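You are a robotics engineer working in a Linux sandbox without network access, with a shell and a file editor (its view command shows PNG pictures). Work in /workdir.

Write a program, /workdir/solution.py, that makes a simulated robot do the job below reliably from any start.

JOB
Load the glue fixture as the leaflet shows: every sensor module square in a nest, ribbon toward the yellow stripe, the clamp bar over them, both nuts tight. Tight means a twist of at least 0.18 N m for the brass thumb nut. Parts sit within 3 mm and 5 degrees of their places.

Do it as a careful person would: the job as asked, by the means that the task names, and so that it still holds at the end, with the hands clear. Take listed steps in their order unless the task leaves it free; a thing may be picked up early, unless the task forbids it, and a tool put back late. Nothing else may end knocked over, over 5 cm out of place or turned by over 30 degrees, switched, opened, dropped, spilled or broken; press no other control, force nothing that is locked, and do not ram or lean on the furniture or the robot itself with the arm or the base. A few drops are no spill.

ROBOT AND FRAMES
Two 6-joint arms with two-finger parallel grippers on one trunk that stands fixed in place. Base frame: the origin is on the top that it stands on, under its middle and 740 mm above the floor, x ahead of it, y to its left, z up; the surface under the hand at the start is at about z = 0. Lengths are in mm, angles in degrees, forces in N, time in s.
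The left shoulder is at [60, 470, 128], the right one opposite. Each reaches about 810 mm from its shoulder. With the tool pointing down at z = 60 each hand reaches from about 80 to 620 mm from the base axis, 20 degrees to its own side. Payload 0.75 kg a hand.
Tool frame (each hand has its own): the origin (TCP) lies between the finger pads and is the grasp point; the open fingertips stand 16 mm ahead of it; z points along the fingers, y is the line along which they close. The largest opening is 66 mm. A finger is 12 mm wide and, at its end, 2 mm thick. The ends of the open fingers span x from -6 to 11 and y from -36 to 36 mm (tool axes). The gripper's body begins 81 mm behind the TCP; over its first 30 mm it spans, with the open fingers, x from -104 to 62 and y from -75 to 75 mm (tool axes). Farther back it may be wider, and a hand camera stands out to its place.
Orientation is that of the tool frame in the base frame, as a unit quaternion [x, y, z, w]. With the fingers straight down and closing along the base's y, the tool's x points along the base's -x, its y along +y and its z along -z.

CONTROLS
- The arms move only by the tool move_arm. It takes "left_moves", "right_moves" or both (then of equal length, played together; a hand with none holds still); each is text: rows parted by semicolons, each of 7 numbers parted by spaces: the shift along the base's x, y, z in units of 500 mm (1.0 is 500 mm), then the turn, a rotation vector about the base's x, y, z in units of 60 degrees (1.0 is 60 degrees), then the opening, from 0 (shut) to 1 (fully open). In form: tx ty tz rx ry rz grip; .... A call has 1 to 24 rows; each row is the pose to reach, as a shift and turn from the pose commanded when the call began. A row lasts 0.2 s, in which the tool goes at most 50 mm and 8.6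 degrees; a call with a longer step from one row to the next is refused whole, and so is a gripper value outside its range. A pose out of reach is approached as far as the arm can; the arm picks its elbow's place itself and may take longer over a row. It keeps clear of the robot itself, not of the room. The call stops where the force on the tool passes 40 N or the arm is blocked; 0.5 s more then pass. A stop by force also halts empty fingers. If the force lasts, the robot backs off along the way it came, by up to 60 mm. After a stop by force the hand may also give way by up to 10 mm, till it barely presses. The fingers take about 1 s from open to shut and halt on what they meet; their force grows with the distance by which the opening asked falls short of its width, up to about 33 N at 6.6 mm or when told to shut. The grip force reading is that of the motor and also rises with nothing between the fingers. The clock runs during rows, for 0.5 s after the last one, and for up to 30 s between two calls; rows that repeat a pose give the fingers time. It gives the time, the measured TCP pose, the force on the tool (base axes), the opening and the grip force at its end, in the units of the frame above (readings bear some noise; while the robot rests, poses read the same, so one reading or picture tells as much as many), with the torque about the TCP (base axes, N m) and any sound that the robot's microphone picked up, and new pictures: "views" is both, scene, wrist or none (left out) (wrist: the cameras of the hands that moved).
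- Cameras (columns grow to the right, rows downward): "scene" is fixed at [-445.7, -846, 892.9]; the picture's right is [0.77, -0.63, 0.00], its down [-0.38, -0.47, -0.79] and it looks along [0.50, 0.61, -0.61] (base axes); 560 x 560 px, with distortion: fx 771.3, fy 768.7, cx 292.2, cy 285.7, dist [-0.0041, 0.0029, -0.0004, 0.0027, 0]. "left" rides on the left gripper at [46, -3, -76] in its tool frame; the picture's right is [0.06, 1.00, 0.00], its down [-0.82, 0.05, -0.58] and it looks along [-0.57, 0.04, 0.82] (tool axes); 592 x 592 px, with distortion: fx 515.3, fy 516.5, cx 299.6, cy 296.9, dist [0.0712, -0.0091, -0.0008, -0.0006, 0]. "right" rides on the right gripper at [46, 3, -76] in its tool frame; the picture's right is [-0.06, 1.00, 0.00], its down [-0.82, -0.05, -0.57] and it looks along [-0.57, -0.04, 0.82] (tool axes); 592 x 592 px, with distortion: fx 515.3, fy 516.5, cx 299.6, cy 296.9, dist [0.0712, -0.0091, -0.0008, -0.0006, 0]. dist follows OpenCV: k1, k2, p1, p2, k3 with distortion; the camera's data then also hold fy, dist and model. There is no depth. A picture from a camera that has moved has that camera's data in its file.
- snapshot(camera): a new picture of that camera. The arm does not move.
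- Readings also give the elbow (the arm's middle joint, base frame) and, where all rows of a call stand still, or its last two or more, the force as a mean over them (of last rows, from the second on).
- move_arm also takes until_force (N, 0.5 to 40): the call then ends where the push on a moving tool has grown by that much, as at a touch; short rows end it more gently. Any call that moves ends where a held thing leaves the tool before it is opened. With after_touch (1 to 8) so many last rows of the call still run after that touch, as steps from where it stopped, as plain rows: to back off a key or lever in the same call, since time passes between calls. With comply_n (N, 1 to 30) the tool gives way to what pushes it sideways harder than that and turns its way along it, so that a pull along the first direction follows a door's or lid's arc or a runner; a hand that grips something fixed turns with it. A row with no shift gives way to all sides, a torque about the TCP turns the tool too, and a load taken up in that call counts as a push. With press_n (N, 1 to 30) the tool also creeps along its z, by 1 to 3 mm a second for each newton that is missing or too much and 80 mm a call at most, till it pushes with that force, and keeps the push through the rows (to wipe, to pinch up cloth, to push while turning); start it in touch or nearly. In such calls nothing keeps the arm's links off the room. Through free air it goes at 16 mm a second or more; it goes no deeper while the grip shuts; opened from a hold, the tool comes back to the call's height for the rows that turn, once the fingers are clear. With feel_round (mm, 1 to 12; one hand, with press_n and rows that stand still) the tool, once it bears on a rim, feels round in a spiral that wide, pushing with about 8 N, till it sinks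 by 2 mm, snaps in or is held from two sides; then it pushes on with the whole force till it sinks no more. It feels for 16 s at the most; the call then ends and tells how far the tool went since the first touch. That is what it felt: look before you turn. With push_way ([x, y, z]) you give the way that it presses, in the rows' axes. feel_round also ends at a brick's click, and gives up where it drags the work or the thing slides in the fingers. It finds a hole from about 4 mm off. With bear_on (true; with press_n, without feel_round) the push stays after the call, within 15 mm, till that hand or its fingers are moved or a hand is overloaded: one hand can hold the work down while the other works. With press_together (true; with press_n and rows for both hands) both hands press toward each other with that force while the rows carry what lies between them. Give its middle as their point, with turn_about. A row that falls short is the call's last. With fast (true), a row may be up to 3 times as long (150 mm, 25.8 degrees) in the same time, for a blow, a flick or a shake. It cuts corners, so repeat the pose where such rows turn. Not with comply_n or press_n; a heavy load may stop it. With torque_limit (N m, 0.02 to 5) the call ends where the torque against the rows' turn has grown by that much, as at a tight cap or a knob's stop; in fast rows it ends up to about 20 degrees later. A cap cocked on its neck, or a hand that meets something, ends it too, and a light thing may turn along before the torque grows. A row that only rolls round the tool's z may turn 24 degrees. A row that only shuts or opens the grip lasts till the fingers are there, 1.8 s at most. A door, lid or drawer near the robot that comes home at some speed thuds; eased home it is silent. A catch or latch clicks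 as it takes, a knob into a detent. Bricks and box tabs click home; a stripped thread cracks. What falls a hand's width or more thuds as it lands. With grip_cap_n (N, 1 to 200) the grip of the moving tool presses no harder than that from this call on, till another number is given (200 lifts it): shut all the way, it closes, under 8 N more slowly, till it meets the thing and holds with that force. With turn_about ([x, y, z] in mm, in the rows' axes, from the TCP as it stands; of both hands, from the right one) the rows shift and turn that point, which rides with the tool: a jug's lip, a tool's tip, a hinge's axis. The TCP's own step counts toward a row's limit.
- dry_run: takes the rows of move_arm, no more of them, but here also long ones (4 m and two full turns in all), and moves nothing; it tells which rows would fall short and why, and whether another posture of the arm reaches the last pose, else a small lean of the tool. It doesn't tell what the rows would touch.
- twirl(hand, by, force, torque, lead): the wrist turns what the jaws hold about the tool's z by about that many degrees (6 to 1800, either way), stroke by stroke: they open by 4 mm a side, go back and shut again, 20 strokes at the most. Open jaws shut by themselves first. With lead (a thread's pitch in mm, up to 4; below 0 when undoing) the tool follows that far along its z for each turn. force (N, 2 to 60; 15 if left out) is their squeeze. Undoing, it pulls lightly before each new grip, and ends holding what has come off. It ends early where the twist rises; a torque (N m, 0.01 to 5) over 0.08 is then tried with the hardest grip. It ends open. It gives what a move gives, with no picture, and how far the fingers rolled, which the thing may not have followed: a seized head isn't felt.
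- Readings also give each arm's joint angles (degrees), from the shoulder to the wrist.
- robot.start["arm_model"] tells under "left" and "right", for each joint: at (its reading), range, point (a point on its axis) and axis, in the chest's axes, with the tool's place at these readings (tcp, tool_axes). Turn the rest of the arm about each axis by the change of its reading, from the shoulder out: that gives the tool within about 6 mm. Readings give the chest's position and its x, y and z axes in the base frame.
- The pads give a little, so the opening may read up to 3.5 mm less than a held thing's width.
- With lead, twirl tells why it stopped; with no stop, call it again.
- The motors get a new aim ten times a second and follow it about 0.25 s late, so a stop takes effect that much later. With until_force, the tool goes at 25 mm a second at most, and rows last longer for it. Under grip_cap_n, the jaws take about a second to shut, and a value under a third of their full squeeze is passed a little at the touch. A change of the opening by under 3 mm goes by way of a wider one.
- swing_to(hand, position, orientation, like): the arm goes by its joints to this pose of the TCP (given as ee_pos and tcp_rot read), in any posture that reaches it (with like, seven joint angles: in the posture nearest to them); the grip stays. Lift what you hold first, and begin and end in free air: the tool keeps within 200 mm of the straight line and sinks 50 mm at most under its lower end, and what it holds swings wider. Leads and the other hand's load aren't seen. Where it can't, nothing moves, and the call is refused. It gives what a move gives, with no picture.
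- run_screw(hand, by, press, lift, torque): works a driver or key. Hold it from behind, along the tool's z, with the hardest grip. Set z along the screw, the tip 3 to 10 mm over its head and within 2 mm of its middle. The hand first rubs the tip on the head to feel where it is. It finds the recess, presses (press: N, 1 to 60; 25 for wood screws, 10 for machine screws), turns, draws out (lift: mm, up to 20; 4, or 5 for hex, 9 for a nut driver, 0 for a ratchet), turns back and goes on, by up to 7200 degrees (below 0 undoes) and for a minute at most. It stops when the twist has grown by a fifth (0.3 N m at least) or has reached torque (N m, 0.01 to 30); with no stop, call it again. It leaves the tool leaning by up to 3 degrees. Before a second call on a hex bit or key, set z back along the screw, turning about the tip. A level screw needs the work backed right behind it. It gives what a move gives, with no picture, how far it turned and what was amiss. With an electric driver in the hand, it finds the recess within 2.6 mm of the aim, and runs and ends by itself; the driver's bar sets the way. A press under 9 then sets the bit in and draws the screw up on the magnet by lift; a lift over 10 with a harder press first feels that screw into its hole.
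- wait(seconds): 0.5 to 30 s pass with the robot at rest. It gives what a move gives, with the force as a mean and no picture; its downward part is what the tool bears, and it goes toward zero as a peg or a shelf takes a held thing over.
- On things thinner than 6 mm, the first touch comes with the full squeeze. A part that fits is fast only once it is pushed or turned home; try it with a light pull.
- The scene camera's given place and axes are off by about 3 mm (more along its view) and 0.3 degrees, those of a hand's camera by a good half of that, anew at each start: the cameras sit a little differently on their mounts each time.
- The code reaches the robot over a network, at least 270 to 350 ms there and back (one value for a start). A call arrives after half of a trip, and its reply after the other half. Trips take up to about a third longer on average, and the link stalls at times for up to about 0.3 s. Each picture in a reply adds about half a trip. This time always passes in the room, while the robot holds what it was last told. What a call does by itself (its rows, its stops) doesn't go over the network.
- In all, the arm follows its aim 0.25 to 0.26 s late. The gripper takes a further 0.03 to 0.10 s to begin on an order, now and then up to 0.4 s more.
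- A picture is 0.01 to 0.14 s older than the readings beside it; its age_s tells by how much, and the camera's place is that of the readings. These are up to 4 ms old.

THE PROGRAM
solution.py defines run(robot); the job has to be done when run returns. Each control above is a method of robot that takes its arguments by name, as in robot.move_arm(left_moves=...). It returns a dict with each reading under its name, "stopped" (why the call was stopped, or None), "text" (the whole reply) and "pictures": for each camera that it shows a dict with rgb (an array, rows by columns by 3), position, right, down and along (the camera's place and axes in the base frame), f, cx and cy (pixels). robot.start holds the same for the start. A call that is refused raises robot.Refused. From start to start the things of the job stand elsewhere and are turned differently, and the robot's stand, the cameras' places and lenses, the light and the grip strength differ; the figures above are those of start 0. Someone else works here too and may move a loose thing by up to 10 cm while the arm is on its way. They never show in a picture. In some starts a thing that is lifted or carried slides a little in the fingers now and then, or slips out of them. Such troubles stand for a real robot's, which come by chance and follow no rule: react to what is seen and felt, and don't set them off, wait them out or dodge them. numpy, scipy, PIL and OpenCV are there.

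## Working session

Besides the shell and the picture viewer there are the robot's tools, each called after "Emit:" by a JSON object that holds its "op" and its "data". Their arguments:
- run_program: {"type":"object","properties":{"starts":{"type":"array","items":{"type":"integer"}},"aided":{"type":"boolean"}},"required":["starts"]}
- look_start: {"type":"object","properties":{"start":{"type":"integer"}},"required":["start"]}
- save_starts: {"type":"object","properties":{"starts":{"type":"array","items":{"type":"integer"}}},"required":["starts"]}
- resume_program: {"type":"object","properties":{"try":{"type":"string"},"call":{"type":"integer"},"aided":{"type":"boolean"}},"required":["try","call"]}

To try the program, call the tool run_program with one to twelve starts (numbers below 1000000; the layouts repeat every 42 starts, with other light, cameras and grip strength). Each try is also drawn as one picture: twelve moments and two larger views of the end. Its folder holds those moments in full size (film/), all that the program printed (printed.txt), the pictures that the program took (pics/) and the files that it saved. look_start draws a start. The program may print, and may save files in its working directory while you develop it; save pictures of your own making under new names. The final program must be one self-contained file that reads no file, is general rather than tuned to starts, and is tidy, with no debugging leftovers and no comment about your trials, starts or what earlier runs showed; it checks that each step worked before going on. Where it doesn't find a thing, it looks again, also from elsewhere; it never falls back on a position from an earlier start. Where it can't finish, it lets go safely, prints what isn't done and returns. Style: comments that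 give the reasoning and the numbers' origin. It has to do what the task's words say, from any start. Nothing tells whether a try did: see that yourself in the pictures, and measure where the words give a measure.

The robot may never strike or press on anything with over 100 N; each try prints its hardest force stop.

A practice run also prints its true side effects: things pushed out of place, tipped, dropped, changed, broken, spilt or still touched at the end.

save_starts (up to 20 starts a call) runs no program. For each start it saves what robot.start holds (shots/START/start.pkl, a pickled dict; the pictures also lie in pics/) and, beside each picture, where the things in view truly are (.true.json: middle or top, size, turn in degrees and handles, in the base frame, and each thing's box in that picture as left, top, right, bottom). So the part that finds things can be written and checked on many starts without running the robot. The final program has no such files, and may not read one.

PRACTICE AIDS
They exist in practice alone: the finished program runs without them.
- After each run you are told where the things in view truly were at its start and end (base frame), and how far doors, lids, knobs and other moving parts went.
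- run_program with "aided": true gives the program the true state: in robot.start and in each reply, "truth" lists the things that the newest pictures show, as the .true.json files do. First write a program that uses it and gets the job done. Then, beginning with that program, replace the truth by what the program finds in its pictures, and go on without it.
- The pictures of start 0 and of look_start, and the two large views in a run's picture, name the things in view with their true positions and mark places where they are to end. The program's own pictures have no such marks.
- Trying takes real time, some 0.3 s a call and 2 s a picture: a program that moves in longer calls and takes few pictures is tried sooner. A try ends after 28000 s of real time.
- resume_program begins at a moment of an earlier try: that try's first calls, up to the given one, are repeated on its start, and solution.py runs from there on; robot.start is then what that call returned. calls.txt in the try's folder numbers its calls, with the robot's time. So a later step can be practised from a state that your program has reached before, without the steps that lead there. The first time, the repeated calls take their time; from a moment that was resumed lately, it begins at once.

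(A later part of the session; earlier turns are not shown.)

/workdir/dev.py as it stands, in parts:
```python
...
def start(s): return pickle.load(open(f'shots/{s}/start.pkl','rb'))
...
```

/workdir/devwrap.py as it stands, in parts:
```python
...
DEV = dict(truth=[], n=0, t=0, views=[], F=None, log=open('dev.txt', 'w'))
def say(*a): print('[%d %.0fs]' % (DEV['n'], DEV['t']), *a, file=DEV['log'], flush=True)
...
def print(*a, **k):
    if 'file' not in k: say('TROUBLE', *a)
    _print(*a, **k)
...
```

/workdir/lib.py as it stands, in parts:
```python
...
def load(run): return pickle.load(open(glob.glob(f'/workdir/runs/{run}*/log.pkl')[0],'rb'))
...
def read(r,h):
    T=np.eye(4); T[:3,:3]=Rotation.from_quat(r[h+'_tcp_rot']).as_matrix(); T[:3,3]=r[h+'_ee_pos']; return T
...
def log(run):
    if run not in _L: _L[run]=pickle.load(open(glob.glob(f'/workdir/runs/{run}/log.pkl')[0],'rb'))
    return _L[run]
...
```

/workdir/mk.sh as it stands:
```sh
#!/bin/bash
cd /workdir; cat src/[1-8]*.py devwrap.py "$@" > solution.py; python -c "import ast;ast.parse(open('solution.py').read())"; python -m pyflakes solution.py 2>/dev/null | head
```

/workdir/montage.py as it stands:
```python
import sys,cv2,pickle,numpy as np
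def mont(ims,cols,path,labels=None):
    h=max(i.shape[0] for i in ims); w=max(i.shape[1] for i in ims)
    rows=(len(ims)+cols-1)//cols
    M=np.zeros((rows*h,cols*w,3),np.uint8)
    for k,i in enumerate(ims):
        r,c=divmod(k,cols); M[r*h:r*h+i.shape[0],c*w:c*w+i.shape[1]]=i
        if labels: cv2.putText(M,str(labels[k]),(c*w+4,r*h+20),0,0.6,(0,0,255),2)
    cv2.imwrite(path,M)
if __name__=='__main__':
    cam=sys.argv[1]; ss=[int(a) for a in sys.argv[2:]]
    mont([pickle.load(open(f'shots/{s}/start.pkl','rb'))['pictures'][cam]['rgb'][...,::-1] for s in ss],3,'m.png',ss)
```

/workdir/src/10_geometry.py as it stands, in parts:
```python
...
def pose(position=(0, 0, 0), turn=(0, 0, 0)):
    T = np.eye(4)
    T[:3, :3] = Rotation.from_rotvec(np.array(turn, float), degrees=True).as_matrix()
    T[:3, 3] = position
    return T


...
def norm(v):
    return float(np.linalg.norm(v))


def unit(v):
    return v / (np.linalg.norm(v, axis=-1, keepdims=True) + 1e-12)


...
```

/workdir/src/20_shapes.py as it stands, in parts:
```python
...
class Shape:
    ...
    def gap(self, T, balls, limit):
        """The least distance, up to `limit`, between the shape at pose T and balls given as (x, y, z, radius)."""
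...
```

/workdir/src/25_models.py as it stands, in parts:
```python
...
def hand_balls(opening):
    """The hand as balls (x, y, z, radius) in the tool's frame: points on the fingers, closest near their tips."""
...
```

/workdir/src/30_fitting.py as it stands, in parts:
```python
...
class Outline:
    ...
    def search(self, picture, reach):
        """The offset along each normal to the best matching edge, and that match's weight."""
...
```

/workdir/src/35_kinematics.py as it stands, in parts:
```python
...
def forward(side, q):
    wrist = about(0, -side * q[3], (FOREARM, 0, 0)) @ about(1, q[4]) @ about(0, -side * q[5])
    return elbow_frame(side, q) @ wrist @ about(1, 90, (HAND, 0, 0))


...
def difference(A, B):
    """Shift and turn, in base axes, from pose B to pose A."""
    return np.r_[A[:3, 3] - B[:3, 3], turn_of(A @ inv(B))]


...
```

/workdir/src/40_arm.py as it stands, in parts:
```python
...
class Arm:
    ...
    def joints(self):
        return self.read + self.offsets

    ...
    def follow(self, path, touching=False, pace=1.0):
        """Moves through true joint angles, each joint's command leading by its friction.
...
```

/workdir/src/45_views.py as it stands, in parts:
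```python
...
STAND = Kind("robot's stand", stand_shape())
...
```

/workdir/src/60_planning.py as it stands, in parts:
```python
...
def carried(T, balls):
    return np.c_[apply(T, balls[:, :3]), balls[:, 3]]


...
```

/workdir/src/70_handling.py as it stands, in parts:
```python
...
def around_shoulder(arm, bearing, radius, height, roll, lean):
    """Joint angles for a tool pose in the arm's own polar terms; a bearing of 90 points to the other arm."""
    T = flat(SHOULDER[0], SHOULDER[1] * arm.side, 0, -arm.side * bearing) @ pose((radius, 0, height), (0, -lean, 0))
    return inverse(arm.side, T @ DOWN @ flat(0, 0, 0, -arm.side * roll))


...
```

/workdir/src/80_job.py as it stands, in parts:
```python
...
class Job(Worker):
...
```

```bash
cd /workdir && grep -n "TROUBLE\|PICK\|INSERT\|SCREW\|SET DOWN\|PUT ASIDE\|stopped\|SEARCH" runs/016_start22/dev.txt | cut -c1-200 | head -30; echo; head -14 runs/016_start22/dev.txt; echo; grep -n "TROUBLE\|PICK\|INSERT\|SCREW\|SET DOWN\|PUT ASIDE\|stopped\|SEARCH" runs/016_start30/dev.txt | cut -c1-200 | head -30; head -14 runs/016_start30/dev.txt; ls runs/016_start22
```

```text
12:[35 110s] PICK right sensor module [218.4 -15.1  18.   10.1   9.  -85.8] lean 0 width 20.3
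27:[51 168s] INSERT [  0. -75.  16.   0.   0.   0.] q [ 69.6  23.1  93.3   4.   52.2 -25.7]
48:[70 204s] PICK left sensor module [312.5  47.6  -1.1   0.1   1.3  42.3] lean 0 width 20.3
63:[87 239s] INSERT [  0. -25.  16.   0.   0.   0.] q [ 58.6  33.1  79.9  -0.   67.1 101.2]
109:[134 320s] PICK left sensor module [  81.4   48.6   -1.5    0.8    0.1 -123.9] lean 0 width 20.3
123:[150 349s] INSERT [ 0. 25. 16.  0.  0.  0.] q [ 86.6  20.5 101.8  -0.3  57.9 143.1]
156:[184 418s] PICK left sensor module [  10.6  342.    -0.8   -1.2   -0.4 -110.2] lean 0 width 20.3
159:[187 426s] move_arm stopped: stopped in row 5 (left hand): the arm was blocked (arm near the robot's body); the commanded pose is now the measured one
160:[187 426s] TROUBLE Trying anew: the left arm was stopped (stopped in row 5 (left hand): the arm was blocked (arm near the robot's body); the commanded pose is now the measured one)
161:[188 427s] PICK left sensor module [   7.4  344.2    2.5   -0.    -0.  -110.7] lean 0 width 20.3
166:[193 436s] TROUBLE Trying anew: the left arm was stopped (out of reach)
167:[194 438s] PICK left sensor module [   7.5  343.9    2.5   -0.    -0.  -110.7] lean 0 width 20.3
173:[200 448s] TROUBLE Trying anew: the left arm was stopped (out of reach)
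174:[201 450s] PICK left sensor module [   7.3  344.1    2.5   -0.    -0.  -110.6] lean 0 width 20.3
179:[206 459s] TROUBLE Trying anew: the left arm was stopped (out of reach)
180:[207 460s] PICK left sensor module [   7.6  344.     2.4   -0.    -0.  -110.6] lean 0 width 20.3
186:[213 470s] TROUBLE Trying anew: the left arm was stopped (out of reach)
187:[214 472s] PICK left sensor module [   7.5  343.8    2.4   -0.    -0.  -110.5] lean 0 width 20.3
192:[219 480s] TROUBLE Trying anew: the left arm was stopped (out of reach)
193:[220 482s] PICK left sensor module [   7.4  344.1    2.6   -0.    -0.  -110.5] lean 0 width 20.3
198:[225 491s] TROUBLE Trying anew: the left arm was stopped (out of reach)
199:[226 493s] PICK left sensor module [   7.5  343.8    2.5   -0.    -0.  -110.6] lean 0 width 20.3
204:[231 501s] TROUBLE Trying anew: the left arm was stopped (out of reach)
205:[232 503s] PICK left sensor module [   7.2  344.1    2.7   -0.    -0.  -110.6] lean 0 width 20.3
211:[238 513s] TROUBLE Trying anew: the left arm was stopped (out of reach)
212:[239 515s] PICK left sensor module [   7.2  344.1    2.6   -0.    -0.  -110.7] lean 0 width 20.3
218:[245 525s] TROUBLE Trying anew: the left arm was stopped (out of reach)
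219:[246 527s] PICK left sensor module [   7.4  344.2    2.4   -0.    -0.  -110.7] lean 0 width 20.3
225:[252 537s] TROUBLE Trying anew: the left arm was stopped (out of reach)
226:[253 539s] PICK left sensor module [   7.4  344.1    2.4   -0.    -0.  -110.6] lean 0 width 20.3

[35 110s]    fixture [217.7  -3.5   0.    0.    0.   -0.7] 0
[35 110s]    leaflet [438.  62.   0.   0.   0. -12.] 0
[35 110s]    tray [222. 282.   0.   0.   0.   0.] 0
[35 110s]    sensor module [  10.6  342.    -0.8   -1.2   -0.4 -110.2] 59
[35 110s]    sensor module [312.5  47.6  -1.1   0.1   1.3  42.3] 106
[35 110s]    sensor module [  81.4   48.6   -1.5    0.8    0.1 -123.9] 103
[35 110s]    sensor module [218.4 -15.1  18.   10.1   9.  -85.8] 118
[35 110s]    clamp bar [ 145.7 -213.9    2.8   -4.1    1.6  113.3] 417
[35 110s]    thumb nut [338.4 -22.   -4.7  -0.1   0.    0. ] 48
[35 110s]    thumb nut [ 368.  -318.8   -1.9   -0.3   -0.     0. ] 30
[35 110s] offsets [-0.4  0.1  0.1  2.5 -3.8 -0.6] [-0.3  0.1  0.3 -1.7 -1.  -3.6]
[35 110s] PICK right sensor module [218.4 -15.1  18.   10.1   9.  -85.8] lean 0 width 20.3
[37 144s]       fixture 0.90/1009 [ 0.8  0.3  0.   0.  -0.2 -0.2]
[37 144s]       sensor module 0.79/233 moved [-2.1  0.4  2.2  0.9 11.1 -0.6] at [  0.2 -12.5  20.2   9.    8.3 -85.6] true [  0.  -15.   19.5] yaw -86 tilt 11

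12:[34 109s] PICK right sensor module [265.6 -90.4  19.3  -7.8  -8.9 -81.3] lean 0 width 20.3
28:[51 173s] INSERT [  0. -25.  16.   0.   0.   0.] q [ 64.1  26.7  88.8  -5.1  71.2 145.8]
164:[143 338s] TROUBLE Trying anew: the sensor module does not go in
165:[144 339s] PUT ASIDE
166:[144 339s] SET DOWN [170.  -80.    0.    0.    0.  179.3]
175:[158 369s] PICK right sensor module [394.9 -20.2   0.    0.4   1.3  66.2] lean -12 width 20.3
187:[172 397s] INSERT [ 0. 25. 16.  0.  0.  0.] q [ 52.1  39.1  70.5   3.4  58.8 -16.2]
220:[198 446s] PICK right sensor module [ 170.   -80.    -0.1   -0.    -0.  -179.6] lean 0 width 20.3
232:[215 481s] INSERT [  0. -25.  16.   0.   0.   0.] q [  74.8   18.3  105.     0.    57.1 -105.7]
259:[241 532s] PICK left sensor module [336.3 204.2   1.2  -0.7  -0.7 -58.6] lean 0 width 32.5
271:[257 564s] INSERT [ 0. 75. 16.  0.  0.  0.] q [  44.2   15.2  109.6    0.2   56.  -103.9]
303:[285 617s] PICK right sensor module [ 328.5 -216.6    3.2    0.6    0.9 -106.1] lean 0 width 20.3
318:[303 654s] INSERT [  0. -75.  16.   0.   0.   0.] q [ 42.5  12.4 113.8  -0.   54.2 148.3]
342:[324 693s] PICK right clamp bar [ 166.3 -357.1    0.7    0.2   -1.4  -85.3] lean 0 width 45.8
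345:[327 699s] TROUBLE Trying anew: the right arm was stopped (out of reach)
346:[328 701s] PICK right clamp bar [ 164.5 -357.1   -1.7    0.     0.   -85. ] lean 0 width 45.8
349:[331 705s] TROUBLE Trying anew: the right arm was stopped (out of reach)
350:[332 707s] PICK right clamp bar [ 164.7 -357.3   -1.7    0.     0.   -85. ] lean 0 width 45.8
353:[335 711s] TROUBLE Trying anew: the right arm was stopped (out of reach)
354:[336 712s] PICK right clamp bar [ 164.7 -357.4   -1.5    0.     0.   -85. ] lean 0 width 45.8
357:[339 717s] TROUBLE Trying anew: the right arm was stopped (out of reach)
358:[340 719s] PICK right clamp bar [ 164.6 -357.5   -2.     0.     0.   -85. ] lean 0 width 45.8
361:[343 723s] TROUBLE Trying anew: the right arm was stopped (out of reach)
362:[344 725s] PICK right clamp bar [ 164.7 -357.5   -1.9    0.     0.   -85. ] lean 0 width 45.8
365:[347 729s] TROUBLE Trying anew: the right arm was stopped (out of reach)
366:[348 731s] PICK right clamp bar [ 164.8 -357.2   -1.8    0.     0.   -85. ] lean 0 width 45.8
369:[351 735s] TROUBLE Trying anew: the right arm was stopped (out of reach)
370:[352 737s] PICK right clamp bar [ 164.9 -357.3   -1.9    0.     0.   -85. ] lean 0 width 45.8
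373:[355 741s] TROUBLE Trying anew: the right arm was stopped (out of reach)
374:[356 743s] PICK right clamp bar [ 165.  -357.2   -1.7    0.     0.   -85. ] lean 0 width 45.8
[34 109s]    fixture [265.4 -54.    0.    0.    0.   -0.8] 0
[34 109s]    leaflet [474. -86.   0.   0.   0.   2.] 0
[34 109s]    tray [387. 261.   0.   0.   0.  12.] 0
[34 109s]    sensor module [ 328.5 -216.6    3.2    0.6    0.9 -106.1] 74
[34 109s]    sensor module [265.6 -90.4  19.3  -7.8  -8.9 -81.3] 132
[34 109s]    sensor module [394.9 -20.2   0.    0.4   1.3  66.2] 91
[34 109s]    sensor module [336.3 204.2   1.2  -0.7  -0.7 -58.6] 84
[34 109s]    clamp bar [ 166.3 -357.1    0.7    0.2   -1.4  -85.3] 257
[34 109s]    thumb nut [ 72.1 -97.1   0.3  -0.2   0.6   0. ] 45
[34 109s]    thumb nut [345.7 -11.3  -4.2   0.2  -0.2  -0. ] 52
[34 109s] offsets [ 0.1 -0.3  0.6  2.4 -4.  -1.5] [-0.8 -0.4  0.6 -0.3 -0.3  1. ]
[34 109s] PICK right sensor module [265.6 -90.4  19.3  -7.8  -8.9 -81.3] lean 0 width 20.3
[37 147s]       fixture 0.91/736 [-0.2 -0.2  0.2  0.4  0.1 -0.1]
[37 147s]       sensor module 0.79/180 moved [ 2.2 -0.1  0.7 -0.4 -9.7  0.3] at [  0.6 -36.   20.   -7.2  -7.8 -80.2] true [  0.  -34.   19.5] yaw -80 tilt 10
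calls.txt
dev.txt
film
film.png
log.pkl
pics
printed.txt
solution.py
```

```bash
cd /workdir && cat > t20.py <<'E'
exec(open('lib.py').read())
for run,a,b in (('016_start22',184,200),('016_start30',324,333)):
    print(run)
    for c in log(run)['calls']:
        if a<=c[0]<=b: print(c[0],c[1],len(c[2]),'last',c[2][-1][:6]*np.repeat((500,60),3),'q',np.delete(c[4],2),'p',c[5],c[6] and c[6][:50],c[7])
E
python t20.py; sed -n 185,195p runs/016_start22/calls.txt | cut -c1-400; sed -n 325,329p runs/016_start30/calls.txt | cut -c1-400
```

```text
016_start22
184 left 4 last [ 0.09  0.2  20.27 -0.06 -0.07  0.14] q [  71.9   25.6   81.8   -3.8   74.6 -108.5] p [216.3, 34.1, 84.1] None [0.0, -0.2, -5.3]
185 left 14 last [-194.44  315.52   -8.37   -4.74   -1.95   70.3 ] q [112.6 -38.1 149.1  -4.3  71.9   3.2] p [22.5, 342.8, 94.3] None [-0.3, -3.9, -0.3]
186 left 1 last [ 0.  0.  0. -0. -0.  0.] q [112.7 -38.1 149.1  -4.3  72.    3.5] p [22.5, 343.3, 94.1] None [-0.8, -3.2, 0.4]
187 left 5 last [ -3.96   8.65 -43.12   2.34   0.71  -1.06] q [113.1 -35.8 152.5  -3.7  68.4   3.5] p [22.4, 351.8, 73.1] stopped in row 5 (left hand): the arm was blocked  [-0.8, 0.6, -3.8]
188 left 3 last [-0.73 -2.09 11.99 -0.92  0.34  0.11] q [113.  -37.6 150.9  -3.8  70.7   3.4] p [22.2, 349.2, 84.6] None [0.0, -1.8, -5.0]
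189 left 1 last [-2.53  1.45 -1.11 -0.54  1.2  -0.44] q [113.1 -38.5 150.8  -3.   70.6   2.9] p [19.2, 348.8, 86.8] None [-0.8, -1.9, 0.8]
190 left 1 last [ 0.  0.  0. -0.  0.  0.] q [113.1 -38.5 150.8  -3.   70.6   2.9] p [19.2, 348.8, 86.7] None [-1.4, -2.6, 0.7]
191 left 4 last [ -0.31   2.21 -34.29   1.31  -0.19  -0.33] q [113.  -33.8 155.   -2.9  62.1   2.7] p [18.3, 348.8, 55.7] None [-1.0, 0.0, 3.5]
192 left 1 last [ 0.  0.  0.  0. -0. -0.] q [113.1 -33.6 155.1  -2.9  61.8   2.7] p [18.0, 348.7, 54.9] None [0.3, -0.5, 4.0]
193 left 4 last [ 0.95  0.63 -6.51  0.07  0.04  0.45] q [113.  -33.3 155.6  -2.9  61.    2.7] p [18.2, 349.1, 51.8] None [0.0, -0.2, 3.7]
194 left 4 last [-0.3  -2.3  32.99 -0.98  0.2   0.38] q [113.  -37.6 151.9  -2.7  69.1   2.7] p [18.8, 350.6, 79.4] None [0.0, -0.9, -4.9]
195 left 1 last [ 0.88 -1.49  4.83 -0.16 -0.16  0.48] q [112.8 -38.2 151.1  -2.9  70.3   3.2] p [19.6, 349.2, 84.8] None [0.6, -0.8, -4.4]
196 left 1 last [ 0.  0.  0.  0. -0. -0.] q [112.8 -38.2 151.   -2.9  70.3   3.2] p [19.6, 349.0, 85.0] None [0.7, -1.3, -3.4]
197 left 4 last [ -0.17   5.33 -36.04   1.9   -0.53  -1.27] q [113.4 -33.2 155.   -3.   62.5   3.3] p [18.4, 350.7, 54.7] None [0.8, -0.3, 2.6]
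198 left 1 last [ 0.  0.  0. -0. -0.  0.] q [113.4 -33.2 155.   -3.   62.4   3.3] p [18.5, 350.9, 54.4] None [0.5, 0.0, 3.8]
199 left 4 last [ 0.34 -0.3  -6.59 -0.25  0.38  0.2 ] q [113.5 -32.6 155.5  -3.   61.2   3.4] p [18.1, 350.4, 50.8] None [0.8, 0.3, 2.9]
200 left 3 last [  0.21   0.12 -16.89  -0.28   0.46  -0.11] q [113.5 -32.6 155.5  -3.   61.2   3.4] p [18.2, 350.5, 50.7] None [0.2, -0.2, 2.5]
016_start30
324 right 4 last [-0.11 -0.1  20.94  0.01  0.    0.23] q [ 59.8  14.1 100.2  -0.6  66.5  58.8] p [263.5, -123.9, 81.5] None [0.9, 0.0, -4.6]
325 right 10 last [ -98.02 -233.51   -4.34   -0.56   -0.25    4.77] q [ 47.9 -34.1 147.3  -0.7  65.6  42. ] p [169.5, -351.9, 92.0] None [3.2, 3.8, -0.3]
326 right 1 last [ 0.  0.  0. -0.  0. -0.] q [ 47.8 -34.1 147.4  -0.7  65.6  41.9] p [169.2, -352.3, 91.8] None [3.7, 4.2, -0.2]
327 right 5 last [ -4.11  -3.   -59.78  -0.31   1.92  -0.17] q [ 47.4 -31.9 151.   -0.2  59.9  41.3] p [167.3, -354.3, 68.7] None [0.3, 0.5, 3.5]
328 right 3 last [ 1.45  1.65 17.7   0.72 -0.65  0.03] q [ 46.8 -33.7 149.6   0.1  63.6  40.5] p [166.0, -356.9, 80.1] None [-0.5, 1.4, -4.8]
329 right 2 last [-1.59  2.79 -2.96 -1.26  2.    0.05] q [ 47.2 -31.8 148.7   0.6  64.3  40.8] p [164.6, -354.3, 78.8] None [-3.1, -3.2, -2.5]
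330 right 1 last [ 0.  0.  0. -0. -0. -0.] q [ 47.2 -31.8 148.7   0.6  64.3  40.8] p [164.7, -354.1, 79.0] None [-2.2, -2.8, -1.7]
331 right 5 last [ -1.21  -4.55 -52.01  -0.55   0.16  -0.1 ] q [ 47.4 -29.8 149.9   0.6  61.5  40.9] p [164.8, -353.4, 68.0] None [0.4, 0.1, 3.3]
332 right 4 last [ 1.46  1.67 18.21  0.72 -0.64  0.03] q [ 47.5 -31.6 148.4   0.6  65.2  41.1] p [163.1, -354.6, 80.2] None [-0.3, 0.3, -4.2]
333 right 1 last [ 0.84 -2.29 -2.43  0.64 -0.85  0.17] q [ 47.1 -32.6 148.4   0.5  64.4  40.6] p [166.2, -353.5, 82.6] None [3.0, 3.0, 1.9]
185 422.4 s move_arm
186 423.4 s move_arm
187 425.8 s move_arm
188 427.3 s move_arm
189 429.2 s move_arm
190 430.4 s move_arm
191 432.7 s move_arm
192 433.8 s move_arm
193 436.2 s move_arm
194 437.8 s move_arm
195 439.9 s move_arm
325 696.0 s move_arm
326 697.0 s move_arm
327 699.1 s move_arm
328 700.6 s move_arm
329 702.0 s move_arm
```

```bash
cd /workdir && cat > probe.py <<'E'

def dev_main(robot):
    job = DEV['job'] = Job(robot)
    arm = job.arms[1]
    for a in job.arms: a.follow([around_shoulder(a, a.joints[0], 360, 310, -a.joints[5], 0)])
    arm.follow([around_shoulder(arm, 45, 300, 310, 0, 0)])
    out = []
    for k, (z, roll, lean, op) in enumerate([(z, roll, 0, op) for z in (10, 50, 85) for roll in (0, 40, 90, 130, 165) for op in (1, .5)]):
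        origin = forward(arm.side, arm.read + arm.lead)
        radii = np.r_[260, np.arange(220, 105, -5)]
        P = [forward(arm.side, around_shoulder(arm, 45, r, z, roll, lean)) for r in radii]
        rows = np.c_[np.array([difference(T, origin) for T in P]) / np.repeat((500, 60), 3), np.full(len(P), op)]
        r = robot.dry_run(right_moves=";".join(" ".join(f"{v:.5f}" for v in row) for row in rows))
        say(z, roll, lean, op, r['text'][:500] if k < 4 else r['text'][:200], list(r) if k == 0 else '')
E
./mk.sh probe.py
```

```text
(no output)
```

Emit:
{"op": "run_program", "data": {"starts": [30]}}

```text
start 30: the program ran to its end; ended at 21 s after 33 calls; force stops 0; side effects: none; picture: runs/018_start30/film.png
truly, at the start (base frame, mm): sensor module middle [327.0, 210.0, 14.0], turned -57.0 degrees; sensor module middle [389.0, -14.0, 14.0], turned 68.0 degrees; sensor module middle [327.0, -215.0, 14.0], turned -106.0 degrees; sensor module middle [260.0, -84.0, 33.0], turned -80.0 degrees; clamp bar middle [163.0, -355.0, 4.0], turned -174.0 degrees; brass thumb nut middle [338.0, -8.0, 8.0], turned 147.0 degrees; leaflet middle [563.0, -79.0, 133.0], turned -88.0 degrees; blue carrier tray middle [379.0, 268.0, 4.0], turned -77.0 degrees
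truly, at the end (base frame, mm): sensor module middle [327.0, 210.0, 14.0], turned -57.0 degrees; sensor module middle [389.0, -14.0, 14.0], turned 68.0 degrees; sensor module middle [327.0, -215.0, 14.0], turned -106.0 degrees; sensor module middle [260.0, -84.0, 33.0], turned -80.0 degrees; clamp bar middle [163.0, -355.0, 4.0], turned -174.0 degrees; brass thumb nut middle [338.0, -8.0, 8.0], turned 147.0 degrees; blue carrier tray middle [379.0, 268.0, 4.0], turned -77.0 degrees; leaflet middle [563.0, -79.0, 133.0], turned -88.0 degrees
```

```bash
cd /workdir && cut -c1-600 runs/018_start30/dev.txt | head -50
```

```text
[4 10s] 10 0 0 1 right hand would fall short: row 19, 20, 21, 22, 23, 24 (row 19: the arm would meet the robot's body; short by 4.0 mm and 0.0 degrees; no clear posture reaches the last pose from here) ['stopped', 'text', 'right hand would fall short', 'pictures']
[5 10s] 10 0 0 0.5 right hand would fall short: row 19, 20, 21, 22, 23, 24 (row 19: the arm would meet the robot's body; short by 4.0 mm and 0.0 degrees; no clear posture reaches the last pose from here) 
[6 10s] 10 40 0 1 right hand would fall short: row 12, 13, 14, 15, 16, 17, 18, 19, 20, 21, 22, 23, 24 (row 12: the arm would meet the robot's body; short by 5.0 mm and 0.0 degrees; no clear posture reaches the last pose from here) 
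[7 10s] 10 40 0 0.5 right hand would fall short: row 12, 13, 14, 15, 16, 17, 18, 19, 20, 21, 22, 23, 24 (row 12: the arm would meet the robot's body; short by 5.0 mm and 0.0 degrees; no clear posture reaches the last pose from here) 
[8 10s] 10 90 0 1 right hand would fall short: row 11, 12, 13, 14, 15, 16, 17, 18, 19, 20, 21, 22, 23, 24 (row 11: the arm would meet the robot's body; short by 3.0 mm and 0.0 degrees; no clear posture reaches the last 
[9 10s] 10 90 0 0.5 right hand would fall short: row 11, 12, 13, 14, 15, 16, 17, 18, 19, 20, 21, 22, 23, 24 (row 11: the arm would meet the robot's body; short by 3.0 mm and 0.0 degrees; no clear posture reaches the last 
[10 10s] 10 130 0 1 right hand would fall short: row 12, 13, 14, 15, 16, 17, 18, 19, 20, 21, 22, 23, 24 (row 12: the arm would meet the robot's body; short by 5.0 mm and 0.0 degrees; no clear posture reaches the last pos 
[11 10s] 10 130 0 0.5 right hand would fall short: row 12, 13, 14, 15, 16, 17, 18, 19, 20, 21, 22, 23, 24 (row 12: the arm would meet the robot's body; short by 5.0 mm and 0.0 degrees; no clear posture reaches the last pos 
[12 10s] 10 165 0 1 right hand would fall short: row 15, 16, 17, 18, 19, 20, 21, 22, 23, 24 (row 15: the arm would meet the robot's body; short by 6.0 mm and 0.0 degrees; no clear posture reaches the last pose from here) 
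[13 10s] 10 165 0 0.5 right hand would fall short: row 15, 16, 17, 18, 19, 20, 21, 22, 23, 24 (row 15: the arm would meet the robot's body; short by 6.0 mm and 0.0 degrees; no clear posture reaches the last pose from here) 
[14 10s] 50 0 0 1 right hand would fall short: row 21, 22, 23, 24 (row 21: the arm would meet the robot's body; short by 4.0 mm and 0.0 degrees; no clear posture reaches the last pose from here) 
[15 10s] 50 0 0 0.5 right hand would fall short: row 21, 22, 23, 24 (row 21: the arm would meet the robot's body; short by 4.0 mm and 0.0 degrees; no clear posture reaches the last pose from here) 
[16 10s] 50 40 0 1 right hand would fall short: row 15, 16, 17, 18, 19, 20, 21, 22, 23, 24 (row 15: the arm would meet the robot's body; short by 8.0 mm and 0.0 degrees; no clear posture reaches the last pose from here) 
[17 10s] 50 40 0 0.5 right hand would fall short: row 15, 16, 17, 18, 19, 20, 21, 22, 23, 24 (row 15: the arm would meet the robot's body; short by 8.0 mm and 0.0 degrees; no clear posture reaches the last pose from here) 
[18 10s] 50 90 0 1 right hand would fall short: row 13, 14, 15, 16, 17, 18, 19, 20, 21, 22, 23, 24 (row 13: the arm would meet the robot's body; short by 7.0 mm and 0.0 degrees; no clear posture reaches the last pose fr 
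[19 10s] 50 90 0 0.5 right hand would fall short: row 13, 14, 15, 16, 17, 18, 19, 20, 21, 22, 23, 24 (row 13: the arm would meet the robot's body; short by 7.0 mm and 0.0 degrees; no clear posture reaches the last pose fr 
[20 10s] 50 130 0 1 right hand would fall short: row 14, 15, 16, 17, 18, 19, 20, 21, 22, 23, 24 (row 14: the arm would meet the robot's body; short by 4.0 mm and 0.0 degrees; no clear posture reaches the last pose from h 
[21 10s] 50 130 0 0.5 right hand would fall short: row 14, 15, 16, 17, 18, 19, 20, 21, 22, 23, 24 (row 14: the arm would meet the robot's body; short by 4.0 mm and 0.0 degrees; no clear posture reaches the last pose from h 
[22 10s] 50 165 0 1 right hand would fall short: row 20, 21, 22, 23, 24 (row 20: the arm would meet the robot's body; short by 5.0 mm and 0.0 degrees; no clear posture reaches the last pose from here) 
[23 10s] 50 165 0 0.5 right hand would fall short: row 20, 21, 22, 23, 24 (row 20: the arm would meet the robot's body; short by 5.0 mm and 0.0 degrees; no clear posture reaches the last pose from here) 
[24 10s] 85 0 0 1 right hand would fall short: row 22, 23, 24 (row 22: the arm would meet the robot's body; short by 4.0 mm and 0.0 degrees; no clear posture reaches the last pose from here) 
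[25 10s] 85 0 0 0.5 right hand would fall short: row 22, 23, 24 (row 22: the arm would meet the robot's body; short by 4.0 mm and 0.0 degrees; no clear posture reaches the last pose from here) 
[26 10s] 85 40 0 1 right hand would fall short: row 17, 18, 19, 20, 21, 22, 23, 24 (row 17: the arm would meet the robot's body; short by 4.0 mm and 0.0 degrees; no clear posture reaches the last pose from here; it does 
[27 10s] 85 40 0 0.5 right hand would fall short: row 17, 18, 19, 20, 21, 22, 23, 24 (row 17: the arm would meet the robot's body; short by 4.0 mm and 0.0 degrees; no clear posture reaches the last pose from here; it does 
[28 10s] 85 90 0 1 right hand would fall short: row 16, 17, 18, 19, 20, 21, 22, 23, 24 (row 16: the arm would meet the robot's body; short by 6.0 mm and 0.0 degrees; no clear posture reaches the last pose from here; it  
[29 10s] 85 90 0 0.5 right hand would fall short: row 16, 17, 18, 19, 20, 21, 22, 23, 24 (row 16: the arm would meet the robot's body; short by 6.0 mm and 0.0 degrees; no clear posture reaches the last pose from here; it  
[30 10s] 85 130 0 1 right hand would fall short: row 18, 19, 20, 21, 22, 23, 24 (row 18: the arm would meet the robot's body; short by 5.0 mm and 0.0 degrees; no clear posture reaches the last pose from here; it does wit 
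[31 10s] 85 130 0 0.5 right hand would fall short: row 18, 19, 20, 21, 22, 23, 24 (row 18: the arm would meet the robot's body; short by 5.0 mm and 0.0 degrees; no clear posture reaches the last pose from here; it does wit 
[32 10s] 85 165 0 1 right hand would fall short: row 23, 24 (row 23: the arm would meet the robot's body; short by 6.0 mm and 0.0 degrees; no clear posture reaches the last pose from here) 
[33 10s] 85 165 0 0.5 right hand would fall short: row 23, 24 (row 23: the arm would meet the robot's body; short by 6.0 mm and 0.0 degrees; no clear posture reaches the last pose from here) 
```

```bash
cd /workdir && cat > probe.py <<'E'

def dev_main(robot):
    import re
    job = DEV['job'] = Job(robot)
    arm = job.arms[1]
    for a in job.arms: a.follow([around_shoulder(a, a.joints[0], 360, 310, -a.joints[5], 0)])
    arm.follow([around_shoulder(arm, 45, 300, 310, 0, 0)])
    out = []
    rng = np.random.default_rng(0)
    origin = forward(arm.side, arm.read + arm.lead)
    for k in range(420):
        z, roll, lean = rng.choice((8, 8, 25, 50, 85, 150)), rng.uniform(-160, 160), rng.choice((0, 0, 12, -12, 24, -24, 36, -36))
        bearing = rng.uniform(0, 110)
        radii = np.r_[290, np.arange(236, 100, -6)]
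        P = [forward(arm.side, around_shoulder(arm, bearing, r, z, roll, 0)) @ pose(turn=(0, lean, 0)) for r in radii]
        rows = np.c_[np.array([difference(T, origin) for T in P]) / np.repeat((500, 60), 3), np.full(len(P), .6)]
        try: r = robot.dry_run(right_moves=";".join(" ".join(f"{v:.5f}" for v in row) for row in rows))
        except Exception as e: say('refused', e); continue
        out.append((z, roll, lean, bearing, radii, P, r['text']))
    pickle.dump(out, open('dry.pkl', 'wb'))
E
./mk.sh probe.py
cat > t21.py <<'E'
exec(open('lib.py').read())
rows=[]
for s in range(42):
    seen={}
    for f in glob.glob(f'shots/{s}/pics/*.true.json'):
        d=json.load(open(f)); 
        for t in (d if isinstance(d,list) else d.get('things',d.get('truth'))):
            seen[(t['name'],tuple(t['centre']))]=t
    for (n,c),t in seen.items():
        r=min(np.hypot(c[0]-60,c[1]-y) for y in (470,-470))
        if n in('leaflet',): continue
        rows.append((r,s,n,c,t['yaw'],np.hypot(c[0],c[1])))
rows.sort()
for r in rows[:14]: print(r)
print(); rows.sort(key=lambda r:r[5])
for r in rows[:10]: print(r)
print(); rows.sort(key=lambda r:-r[0])
for r in rows[:8]: print(r)
print(len(rows))
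E
python t21.py
```

```text
(np.float64(130.51053597315428), 24, 'sensor module', (127.0, 358.0, 14.0), -34.0, np.float64(379.85918443549576))
(np.float64(136.4734406395618), 39, 'sensor module', (117.0, 346.0, 14.0), -51.0, np.float64(365.24649211183396))
(np.float64(139.97856978837868), 22, 'sensor module', (-3.0, 345.0, 14.0), -110.0, np.float64(345.0130432317016))
(np.float64(142.90206436577463), 36, 'sensor module', (150.0, 581.0, 14.0), 92.0, np.float64(600.0508311801593))
(np.float64(148.75819305167698), 14, 'brass thumb nut', (75.0, -322.0, 8.0), -40.0, np.float64(330.6191162047349))
(np.float64(154.38264151127873), 30, 'clamp bar', (163.0, -355.0, 4.0), -174.0, np.float64(390.6328199217265))
(np.float64(156.02884348735012), 20, 'brass thumb nut', (57.0, -314.0, 8.0), 164.0, np.float64(319.13163428278307))
(np.float64(156.20819440733575), 31, 'sensor module', (211.0, 430.0, 14.0), -5.0, np.float64(478.979122718308))
(np.float64(162.92636373527768), 17, 'brass thumb nut', (116.0, -317.0, 8.0), -61.0, np.float64(337.5574025258519))
(np.float64(163.37686494727458), 31, 'brass thumb nut', (164.0, -344.0, 8.0), 10.0, np.float64(381.0931644624448))
(np.float64(166.43617395265971), 27, 'sensor module', (211.0, 540.0, 14.0), -87.0, np.float64(579.7594328684959))
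(np.float64(167.08381130438698), 6, 'clamp bar', (79.0, -304.0, 4.0), -161.0, np.float64(314.0971187387748))
(np.float64(167.5857989210303), 35, 'sensor module', (83.0, 304.0, 14.0), 148.0, np.float64(315.12695854210887))
(np.float64(171.23667831396403), 37, 'sensor module', (69.0, 299.0, 14.0), 39.0, np.float64(306.8582734749057))

(np.float64(419.2016221342661), 22, 'sensor module', (73.0, 51.0, 14.0), -123.0, np.float64(89.05054744357274))
(np.float64(397.0314848976086), 21, 'sensor module', (55.0, 73.0, 14.0), 175.0, np.float64(91.40021881811882))
(np.float64(463.47923362325525), 29, 'brass thumb nut', (97.0, -8.0, 8.0), -130.0, np.float64(97.32933781753577))
(np.float64(381.33581001526727), 8, 'brass thumb nut', (44.0, 89.0, 8.0), 133.0, np.float64(99.28242543370907))
(np.float64(421.9300889957956), 35, 'brass thumb nut', (88.0, -49.0, 8.0), 135.0, np.float64(100.72239075796404))
(np.float64(410.0987685911773), 9, 'sensor module', (90.0, 61.0, 14.0), 62.0, np.float64(108.72442227944924))
(np.float64(447.0346742703523), 28, 'sensor module', (112.0, -26.0, 33.0), -81.0, np.float64(114.97825881443848))
(np.float64(437.85842460777206), 16, 'sensor module', (118.0, -36.0, 14.0), -180.0, np.float64(123.36936410632909))
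(np.float64(452.54833995939043), 5, 'sensor module', (124.0, -22.0, 14.0), 104.0, np.float64(125.93649193144932))
(np.float64(389.8563838133217), 36, 'clamp bar', (98.0, -82.0, 4.0), 92.0, np.float64(127.7810627597063))

(np.float64(582.402781586764), 17, 'brass thumb nut', (408.0, -3.0, 8.0), 143.0, np.float64(408.0110292626904))
(np.float64(572.689270023457), 41, 'brass thumb nut', (418.0, 23.0, 8.0), -102.0, np.float64(418.63229689072006))
(np.float64(568.792580823625), 34, 'brass thumb nut', (413.0, -24.0, 8.0), -11.0, np.float64(413.69674883905))
(np.float64(564.9637156490671), 26, 'sensor module', (388.0, 10.0, 14.0), 155.0, np.float64(388.1288445864337))
(np.float64(562.2961852973929), 30, 'sensor module', (389.0, -14.0, 14.0), 68.0, np.float64(389.2518464952992))
(np.float64(554.0036100965408), 18, 'sensor module', (394.0, -28.0, 14.0), 48.0, np.float64(394.9936708353692))
(np.float64(550.934660372716), 2, 'sensor module', (375.0, 18.0, 14.0), -121.0, np.float64(375.4317514542424))
(np.float64(550.5351941520179), 40, 'sensor module', (400.0, 37.0, 14.0), 152.0, np.float64(401.70760510600246))
333
```

Emit:
{"op": "run_program", "data": {"starts": [30], "aided": true}}

```text
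start 30: the program ran to its end; ended at 162 s after 423 calls; force stops 0; side effects: none; picture: runs/019_start30/film.png
truly, at the start (base frame, mm): sensor module middle [327.0, 210.0, 14.0], turned -57.0 degrees; sensor module middle [389.0, -14.0, 14.0], turned 68.0 degrees; sensor module middle [327.0, -215.0, 14.0], turned -106.0 degrees; sensor module middle [260.0, -84.0, 33.0], turned -80.0 degrees; clamp bar middle [163.0, -355.0, 4.0], turned -174.0 degrees; brass thumb nut middle [338.0, -8.0, 8.0], turned 147.0 degrees; leaflet middle [563.0, -79.0, 133.0], turned -88.0 degrees; blue carrier tray middle [379.0, 268.0, 4.0], turned -77.0 degrees
truly, at the end (base frame, mm): sensor module middle [327.0, 210.0, 14.0], turned -57.0 degrees; sensor module middle [389.0, -14.0, 14.0], turned 68.0 degrees; sensor module middle [327.0, -215.0, 14.0], turned -106.0 degrees; sensor module middle [260.0, -84.0, 33.0], turned -80.0 degrees; clamp bar middle [163.0, -355.0, 4.0], turned -174.0 degrees; brass thumb nut middle [338.0, -8.0, 8.0], turned 147.0 degrees; blue carrier tray middle [379.0, 268.0, 4.0], turned -77.0 degrees; leaflet middle [563.0, -79.0, 133.0], turned -88.0 degrees
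```

```bash
cd /workdir && cat > t22.py <<'E'
exec(open('lib.py').read())
import re,collections
D=pickle.load(open('runs/019_start30/dry.pkl','rb'))
print(collections.Counter(re.sub(r'[\d.]+','#',re.search(r'\((.*?);',d[6]).group(1)) if '(' in d[6] else d[6] for d in D))
B=[]
for z,roll,lean,bearing,radii,P,text in D:
    m=re.search(r'\(row (\d+): ([^;]*); short by ([\d.]+) mm',text)
    if not m or 'body' not in m.group(2) or m.group(1)=='1': continue
    k=int(m.group(1))-1; short=float(m.group(3))
    if k==1: continue
    T=P[k].copy(); T[:3,3]+=unit(P[k-1][:3,3]-P[k][:3,3])*min(short,6)
    B.append((z,roll,lean,bearing,radii[k]+min(short,6),T))
pickle.dump(B,open('dryB.pkl','wb'))
print(len(B))
for lean in (0,24,-24):
  for z in (8,85):
    print(lean,z,[(int(b[1]),int(b[4])) for b in sorted(B,key=lambda b:b[1]) if b[2]==lean and b[0]==z])
E
python t22.py
```

```text
Counter({"row #: the arm would meet the robot's body": 342, 'every row is in reach': 64, 'row #: joint # at its end (# is at the shoulder)': 14})
335
0 8 [(-155, 162), (-130, 176), (-107, 175), (-81, 176), (-77, 188), (-43, 175), (-41, 175), (-35, 170), (-9, 173), (-5, 164), (-1, 173), (0, 164), (16, 170), (24, 162), (25, 169), (26, 163), (28, 158), (37, 169), (50, 168), (54, 173), (87, 182), (100, 188), (106, 186), (109, 174), (119, 187), (120, 176), (137, 175), (142, 170), (150, 156)]
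0 85 [(-151, 128), (-96, 157), (-82, 146), (-82, 151), (-37, 146), (-6, 128), (20, 122), (26, 140), (42, 146), (43, 134), (50, 152), (55, 150), (58, 156), (58, 146), (72, 158), (74, 146), (79, 144), (87, 151), (90, 157), (133, 146), (150, 132)]
24 8 [(-133, 198), (-112, 205), (-98, 193), (-98, 194), (-93, 180), (-87, 185), (-77, 179), (-51, 163), (-37, 145), (-27, 134), (-11, 128), (4, 114), (5, 114), (5, 122), (35, 150), (109, 203), (111, 197)]
24 85 [(-129, 138), (-97, 152), (-51, 152), (-11, 134), (12, 134), (86, 146), (100, 158)]
-24 8 [(-133, 152), (-80, 191), (-72, 193), (-65, 191), (-58, 192), (-55, 206), (-42, 203), (-15, 194), (10, 204), (22, 199), (57, 200), (59, 194), (68, 205), (79, 194), (83, 194)]
-24 85 [(-131, 151), (-1, 122), (21, 132), (27, 134), (92, 155), (132, 146)]
```

```bash
cd /workdir && cat > t23.py <<'E'
exec(open('lib.py').read())
from scipy.optimize import least_squares
B=pickle.load(open('dryB.pkl','rb')); Ts=np.array([b[5] for b in B]); Ts[:,:3,3]-=(60,-470,0)
g=np.array([STAND.shape.gap(np.eye(4),carried(b[5],hand_balls(40)),200) for b in B]); print('present',np.percentile(g,[0,5,50,95,100]))
def sdbox(p,c,h): 
    q=np.abs(p-c)-h; return np.linalg.norm(np.maximum(q,0),axis=-1)+np.minimum(q.max(-1),0)
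def model(x):
    # hand: capsules along y (z, half length, radius), ball at camera, ball at the housing, finger capsule
    t=np.linspace(-1,1,9)
    balls=np.vstack([np.c_[np.full(9,x[0]),t*x[1],np.full(9,x[2]),np.full(9,x[3])],[(x[4],0,x[5],x[6]),(x[7],0,x[8],x[9]),(0,0,x[10],x[11]),(0,0,x[12],x[13])]])
    P=np.einsum('nij,kj->nki',Ts[:,:3,:3],balls[:,:3])+Ts[:,None,:3,3]
    d=np.minimum(sdbox(P,np.array([x[14],0,0]),x[15:18]), np.hypot(np.hypot(P[...,0],P[...,1]),np.maximum(P[...,2]-x[18],0))-x[19])-balls[:,3]
    return d.min(1)
best=None; rng=np.random.default_rng(1)
x0=np.array([0,50,-90,45, 46,-88,30, -80,-110,32, -20,30, -150,50, 0,80,80,70,128,60.])
for k in range(60):
    r=least_squares(lambda x:np.r_[model(x),.01*(x-x0)],x0+rng.normal(0,15,20)*(k>0),loss='soft_l1',f_scale=2)
    if best is None or r.cost<best.cost: best=r
print(best.x.round(0), np.percentile(model(best.x),[0,5,25,50,75,95,100]))
E
python t23.py; python - <<'E'
import pickle
s=pickle.load(open('/workdir/shots/0/start.pkl','rb')); print([k for k in s]); print({k:v for k,v in s['arm_model'].items() if k not in('left','right')}); print(s['arm_model']['right'])
E
```

```text
present [-21.32   1.96  30.72  45.47  53.42]
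[   0.   40.  -13.   24.   26.   11.    7.  -90. -127.    6.   40.   16. -148.   51.   64.  204.  184.   -4.   82.   94.] [-22.75  -5.46  -1.44  -0.02   1.69   6.35  19.56]
['stopped', 'text', 'time_s', 'left_ee_pos', 'left_tcp_rot', 'left_wrist_force', 'left_moment', 'left_width', 'left_grasp_force', 'left_joint angles', 'left_elbow', 'right_ee_pos', 'right_tcp_rot', 'right_wrist_force', 'right_moment', 'right_width', 'right_grasp_force', 'right_joint angles', 'right_elbow', 'chest position', 'chest axes', 'pictures', 'arm_model']
{}
{'at': [54.28, 29.71, 0.0, 47.79, 0.08, 103.58, 54.07], 'range': [[-175.0, 175.0], [-104.0, 70.0], [0.0, 0.0], [2.0, 178.0], [-175.0, 175.0], [-105.0, 126.0], [-175.0, 175.0]], 'point': [[60.0, -470.0, -48.0], [60.0, -470.0, 0.0], [60.0, -470.0, 0.0], [177.0, -307.3, 231.1], [291.0, -148.8, 274.4], [348.0, -69.5, 296.1], [346.7, -71.0, 191.3]], 'axis': [[0.0, 0.0, 1.0], [-0.8119, 0.5838, 0.0], [0.0, 0.0, 0.0], [-0.8119, 0.5838, 0.0], [0.5699, 0.7927, 0.2166], [-0.8121, 0.5835, 0.0013], [-0.012, -0.0144, -0.9998]], 'slides': [False, False, False, False, False, False, False], 'tcp': [345.6, -72.4, 96.4], 'tool_axes': [[-0.9999, -0.0032, 0.0113], [-0.0033, 0.9999, -0.0144], [-0.0112, -0.0144, -0.9998]]}
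```

```bash
cd /workdir && cat > t22.py <<'E'
exec(open('lib.py').read())
import re,collections
D=pickle.load(open('runs/019_start30/dry.pkl','rb'))
out=collections.defaultdict(list)
for z,roll,lean,bearing,radii,P,text in D:
    if z>25: continue
    m=re.search(r'\(row (\d+): ([^;]*); short by ([\d.]+) mm',text)
    r=100 if not m else int(radii[int(m.group(1))-1]+min(6,float(m.group(3))))
    out[lean].append((int(abs(roll)),int(bearing),int(z),r,'' if not m or 'body' in m.group(2) else 'J'))
for lean in sorted(out): print(lean,' '.join('%d/%d/%d:%d%s'%o for o in sorted(out[lean])),'\n')
E
python t22.py; python - <<'E'
import cv2,numpy as np
a=cv2.imread('/workdir/shots/24/pics/000_scene.png'); import glob; print(glob.glob('/workdir/shots/24/pics/*'), a is not None and a.shape)
b=cv2.imread('/workdir/shots/14/pics/000_scene.png')
cv2.imwrite('/workdir/tmp.png',np.hstack([cv2.resize(x,None,fx=1.5,fy=1.5,interpolation=cv2.INTER_CUBIC) for x in (a,b)]))
E
```

```text
-36 16/101/8:211 24/46/8:210 26/42/25:206 30/90/8:212 35/18/8:218 41/24/8:218 42/39/8:222 47/47/8:221 50/26/25:212 58/90/8:212 60/83/8:203 64/22/8:211 69/100/8:204 80/54/8:187 87/3/25:182 87/13/8:182 87/68/8:188 96/13/8:182 96/43/8:174 97/35/25:174 99/73/8:170 103/19/25:170 110/28/8:164 134/31/8:146 137/85/25:138 141/28/8:140 

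-24 0/20/25:209 10/90/8:204 15/88/8:194 22/90/8:199 42/100/8:203 46/67/25:182 55/19/8:206 57/84/8:200 58/78/8:192 59/64/8:194 62/48/25:188 65/84/8:191 68/18/8:205 72/77/8:193 79/5/8:194 80/102/8:191 83/12/8:194 86/43/25:176 95/9/25:169 102/108/25:174 107/75/25:163 110/74/25:163 112/15/25:170 133/38/8:152 

-12 2/86/8:188 9/86/25:179 38/109/8:176 68/78/8:186 75/78/8:188 82/32/25:180 92/101/8:188 101/68/25:168 103/74/8:179 105/57/8:174 107/1/25:168 109/8/8:174 118/40/25:176 120/9/8:170 124/32/8:170 124/102/25:170 127/9/8:170 145/54/25:140 145/89/25:296J 152/85/8:146 155/91/8:296J 

0 0/81/8:164 1/39/8:173 5/66/8:164 9/109/8:173 16/20/8:170 16/21/25:144 24/58/8:162 25/21/8:169 25/41/25:156 26/80/8:163 27/105/25:152 28/76/8:158 35/6/8:170 37/29/8:169 38/47/25:164 41/36/8:175 43/8/8:175 50/78/8:168 53/24/25:179 54/0/25:175 54/71/8:173 56/102/25:180 62/76/25:164 66/44/25:182 74/7/25:170 77/95/8:188 81/63/8:176 87/1/8:182 87/90/25:174 100/100/8:188 106/86/8:186 107/59/8:175 109/7/8:174 111/28/25:182 119/105/8:187 120/6/8:176 130/36/8:176 137/21/8:175 142/17/8:170 150/73/8:156 151/97/25:158 155/47/8:162 155/89/25:156 

12 5/11/25:133 8/23/25:134 22/71/8:146 24/3/8:150 24/61/8:150 26/59/25:140 40/76/25:158 45/29/25:164 65/60/8:175 73/62/8:175 73/94/8:182 84/84/25:170 85/1/25:170 85/71/8:176 88/31/8:188 92/30/8:188 92/45/8:188 103/49/8:198 103/70/8:188 105/43/8:198 109/105/25:181 124/29/8:194 132/82/8:187 140/2/8:296J 152/40/8:199 156/102/25:296J 

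24 4/91/8:114 5/67/8:122 5/97/8:114 11/24/8:128 18/102/25:134 27/67/8:134 35/67/8:150 37/109/8:145 46/21/25:146 51/33/8:163 52/72/25:158 71/16/25:168 77/26/8:179 87/85/8:185 93/67/8:180 94/36/25:179 97/85/25:187 98/12/8:194 98/84/25:188 98/107/8:193 104/42/25:182 109/53/8:203 111/16/8:197 112/40/8:205 133/70/8:198 152/86/8:242 157/84/8:296J 

36 4/77/8:114 4/102/8:296 6/25/25:128 9/61/8:110 10/37/25:128 13/13/25:134 15/96/25:296 18/4/25:134 18/24/8:116 20/108/8:126 24/107/8:128 28/14/8:128 32/95/8:139 36/35/8:140 47/102/25:152 48/30/25:152 55/94/8:156 56/17/8:158 58/55/8:146 81/6/25:170 81/94/8:176 84/26/25:175 97/32/8:194 101/14/8:188 103/43/25:198 113/11/8:205 122/27/25:212 124/8/25:200 124/56/25:209 131/100/8:296J 132/14/8:218 135/41/25:212 149/80/25:296J 153/25/25:242 153/105/8:242 

['/workdir/shots/24/pics/000_scene.png', '/workdir/shots/24/pics/000_left.json', '/workdir/shots/24/pics/000_left.png', '/workdir/shots/24/pics/000_scene.json', '/workdir/shots/24/pics/000_scene.true.json', '/workdir/shots/24/pics/000_right.true.json', '/workdir/shots/24/pics/000_right.png', '/workdir/shots/24/pics/000_left.true.json', '/workdir/shots/24/pics/000_right.json'] (560, 560, 3)
```

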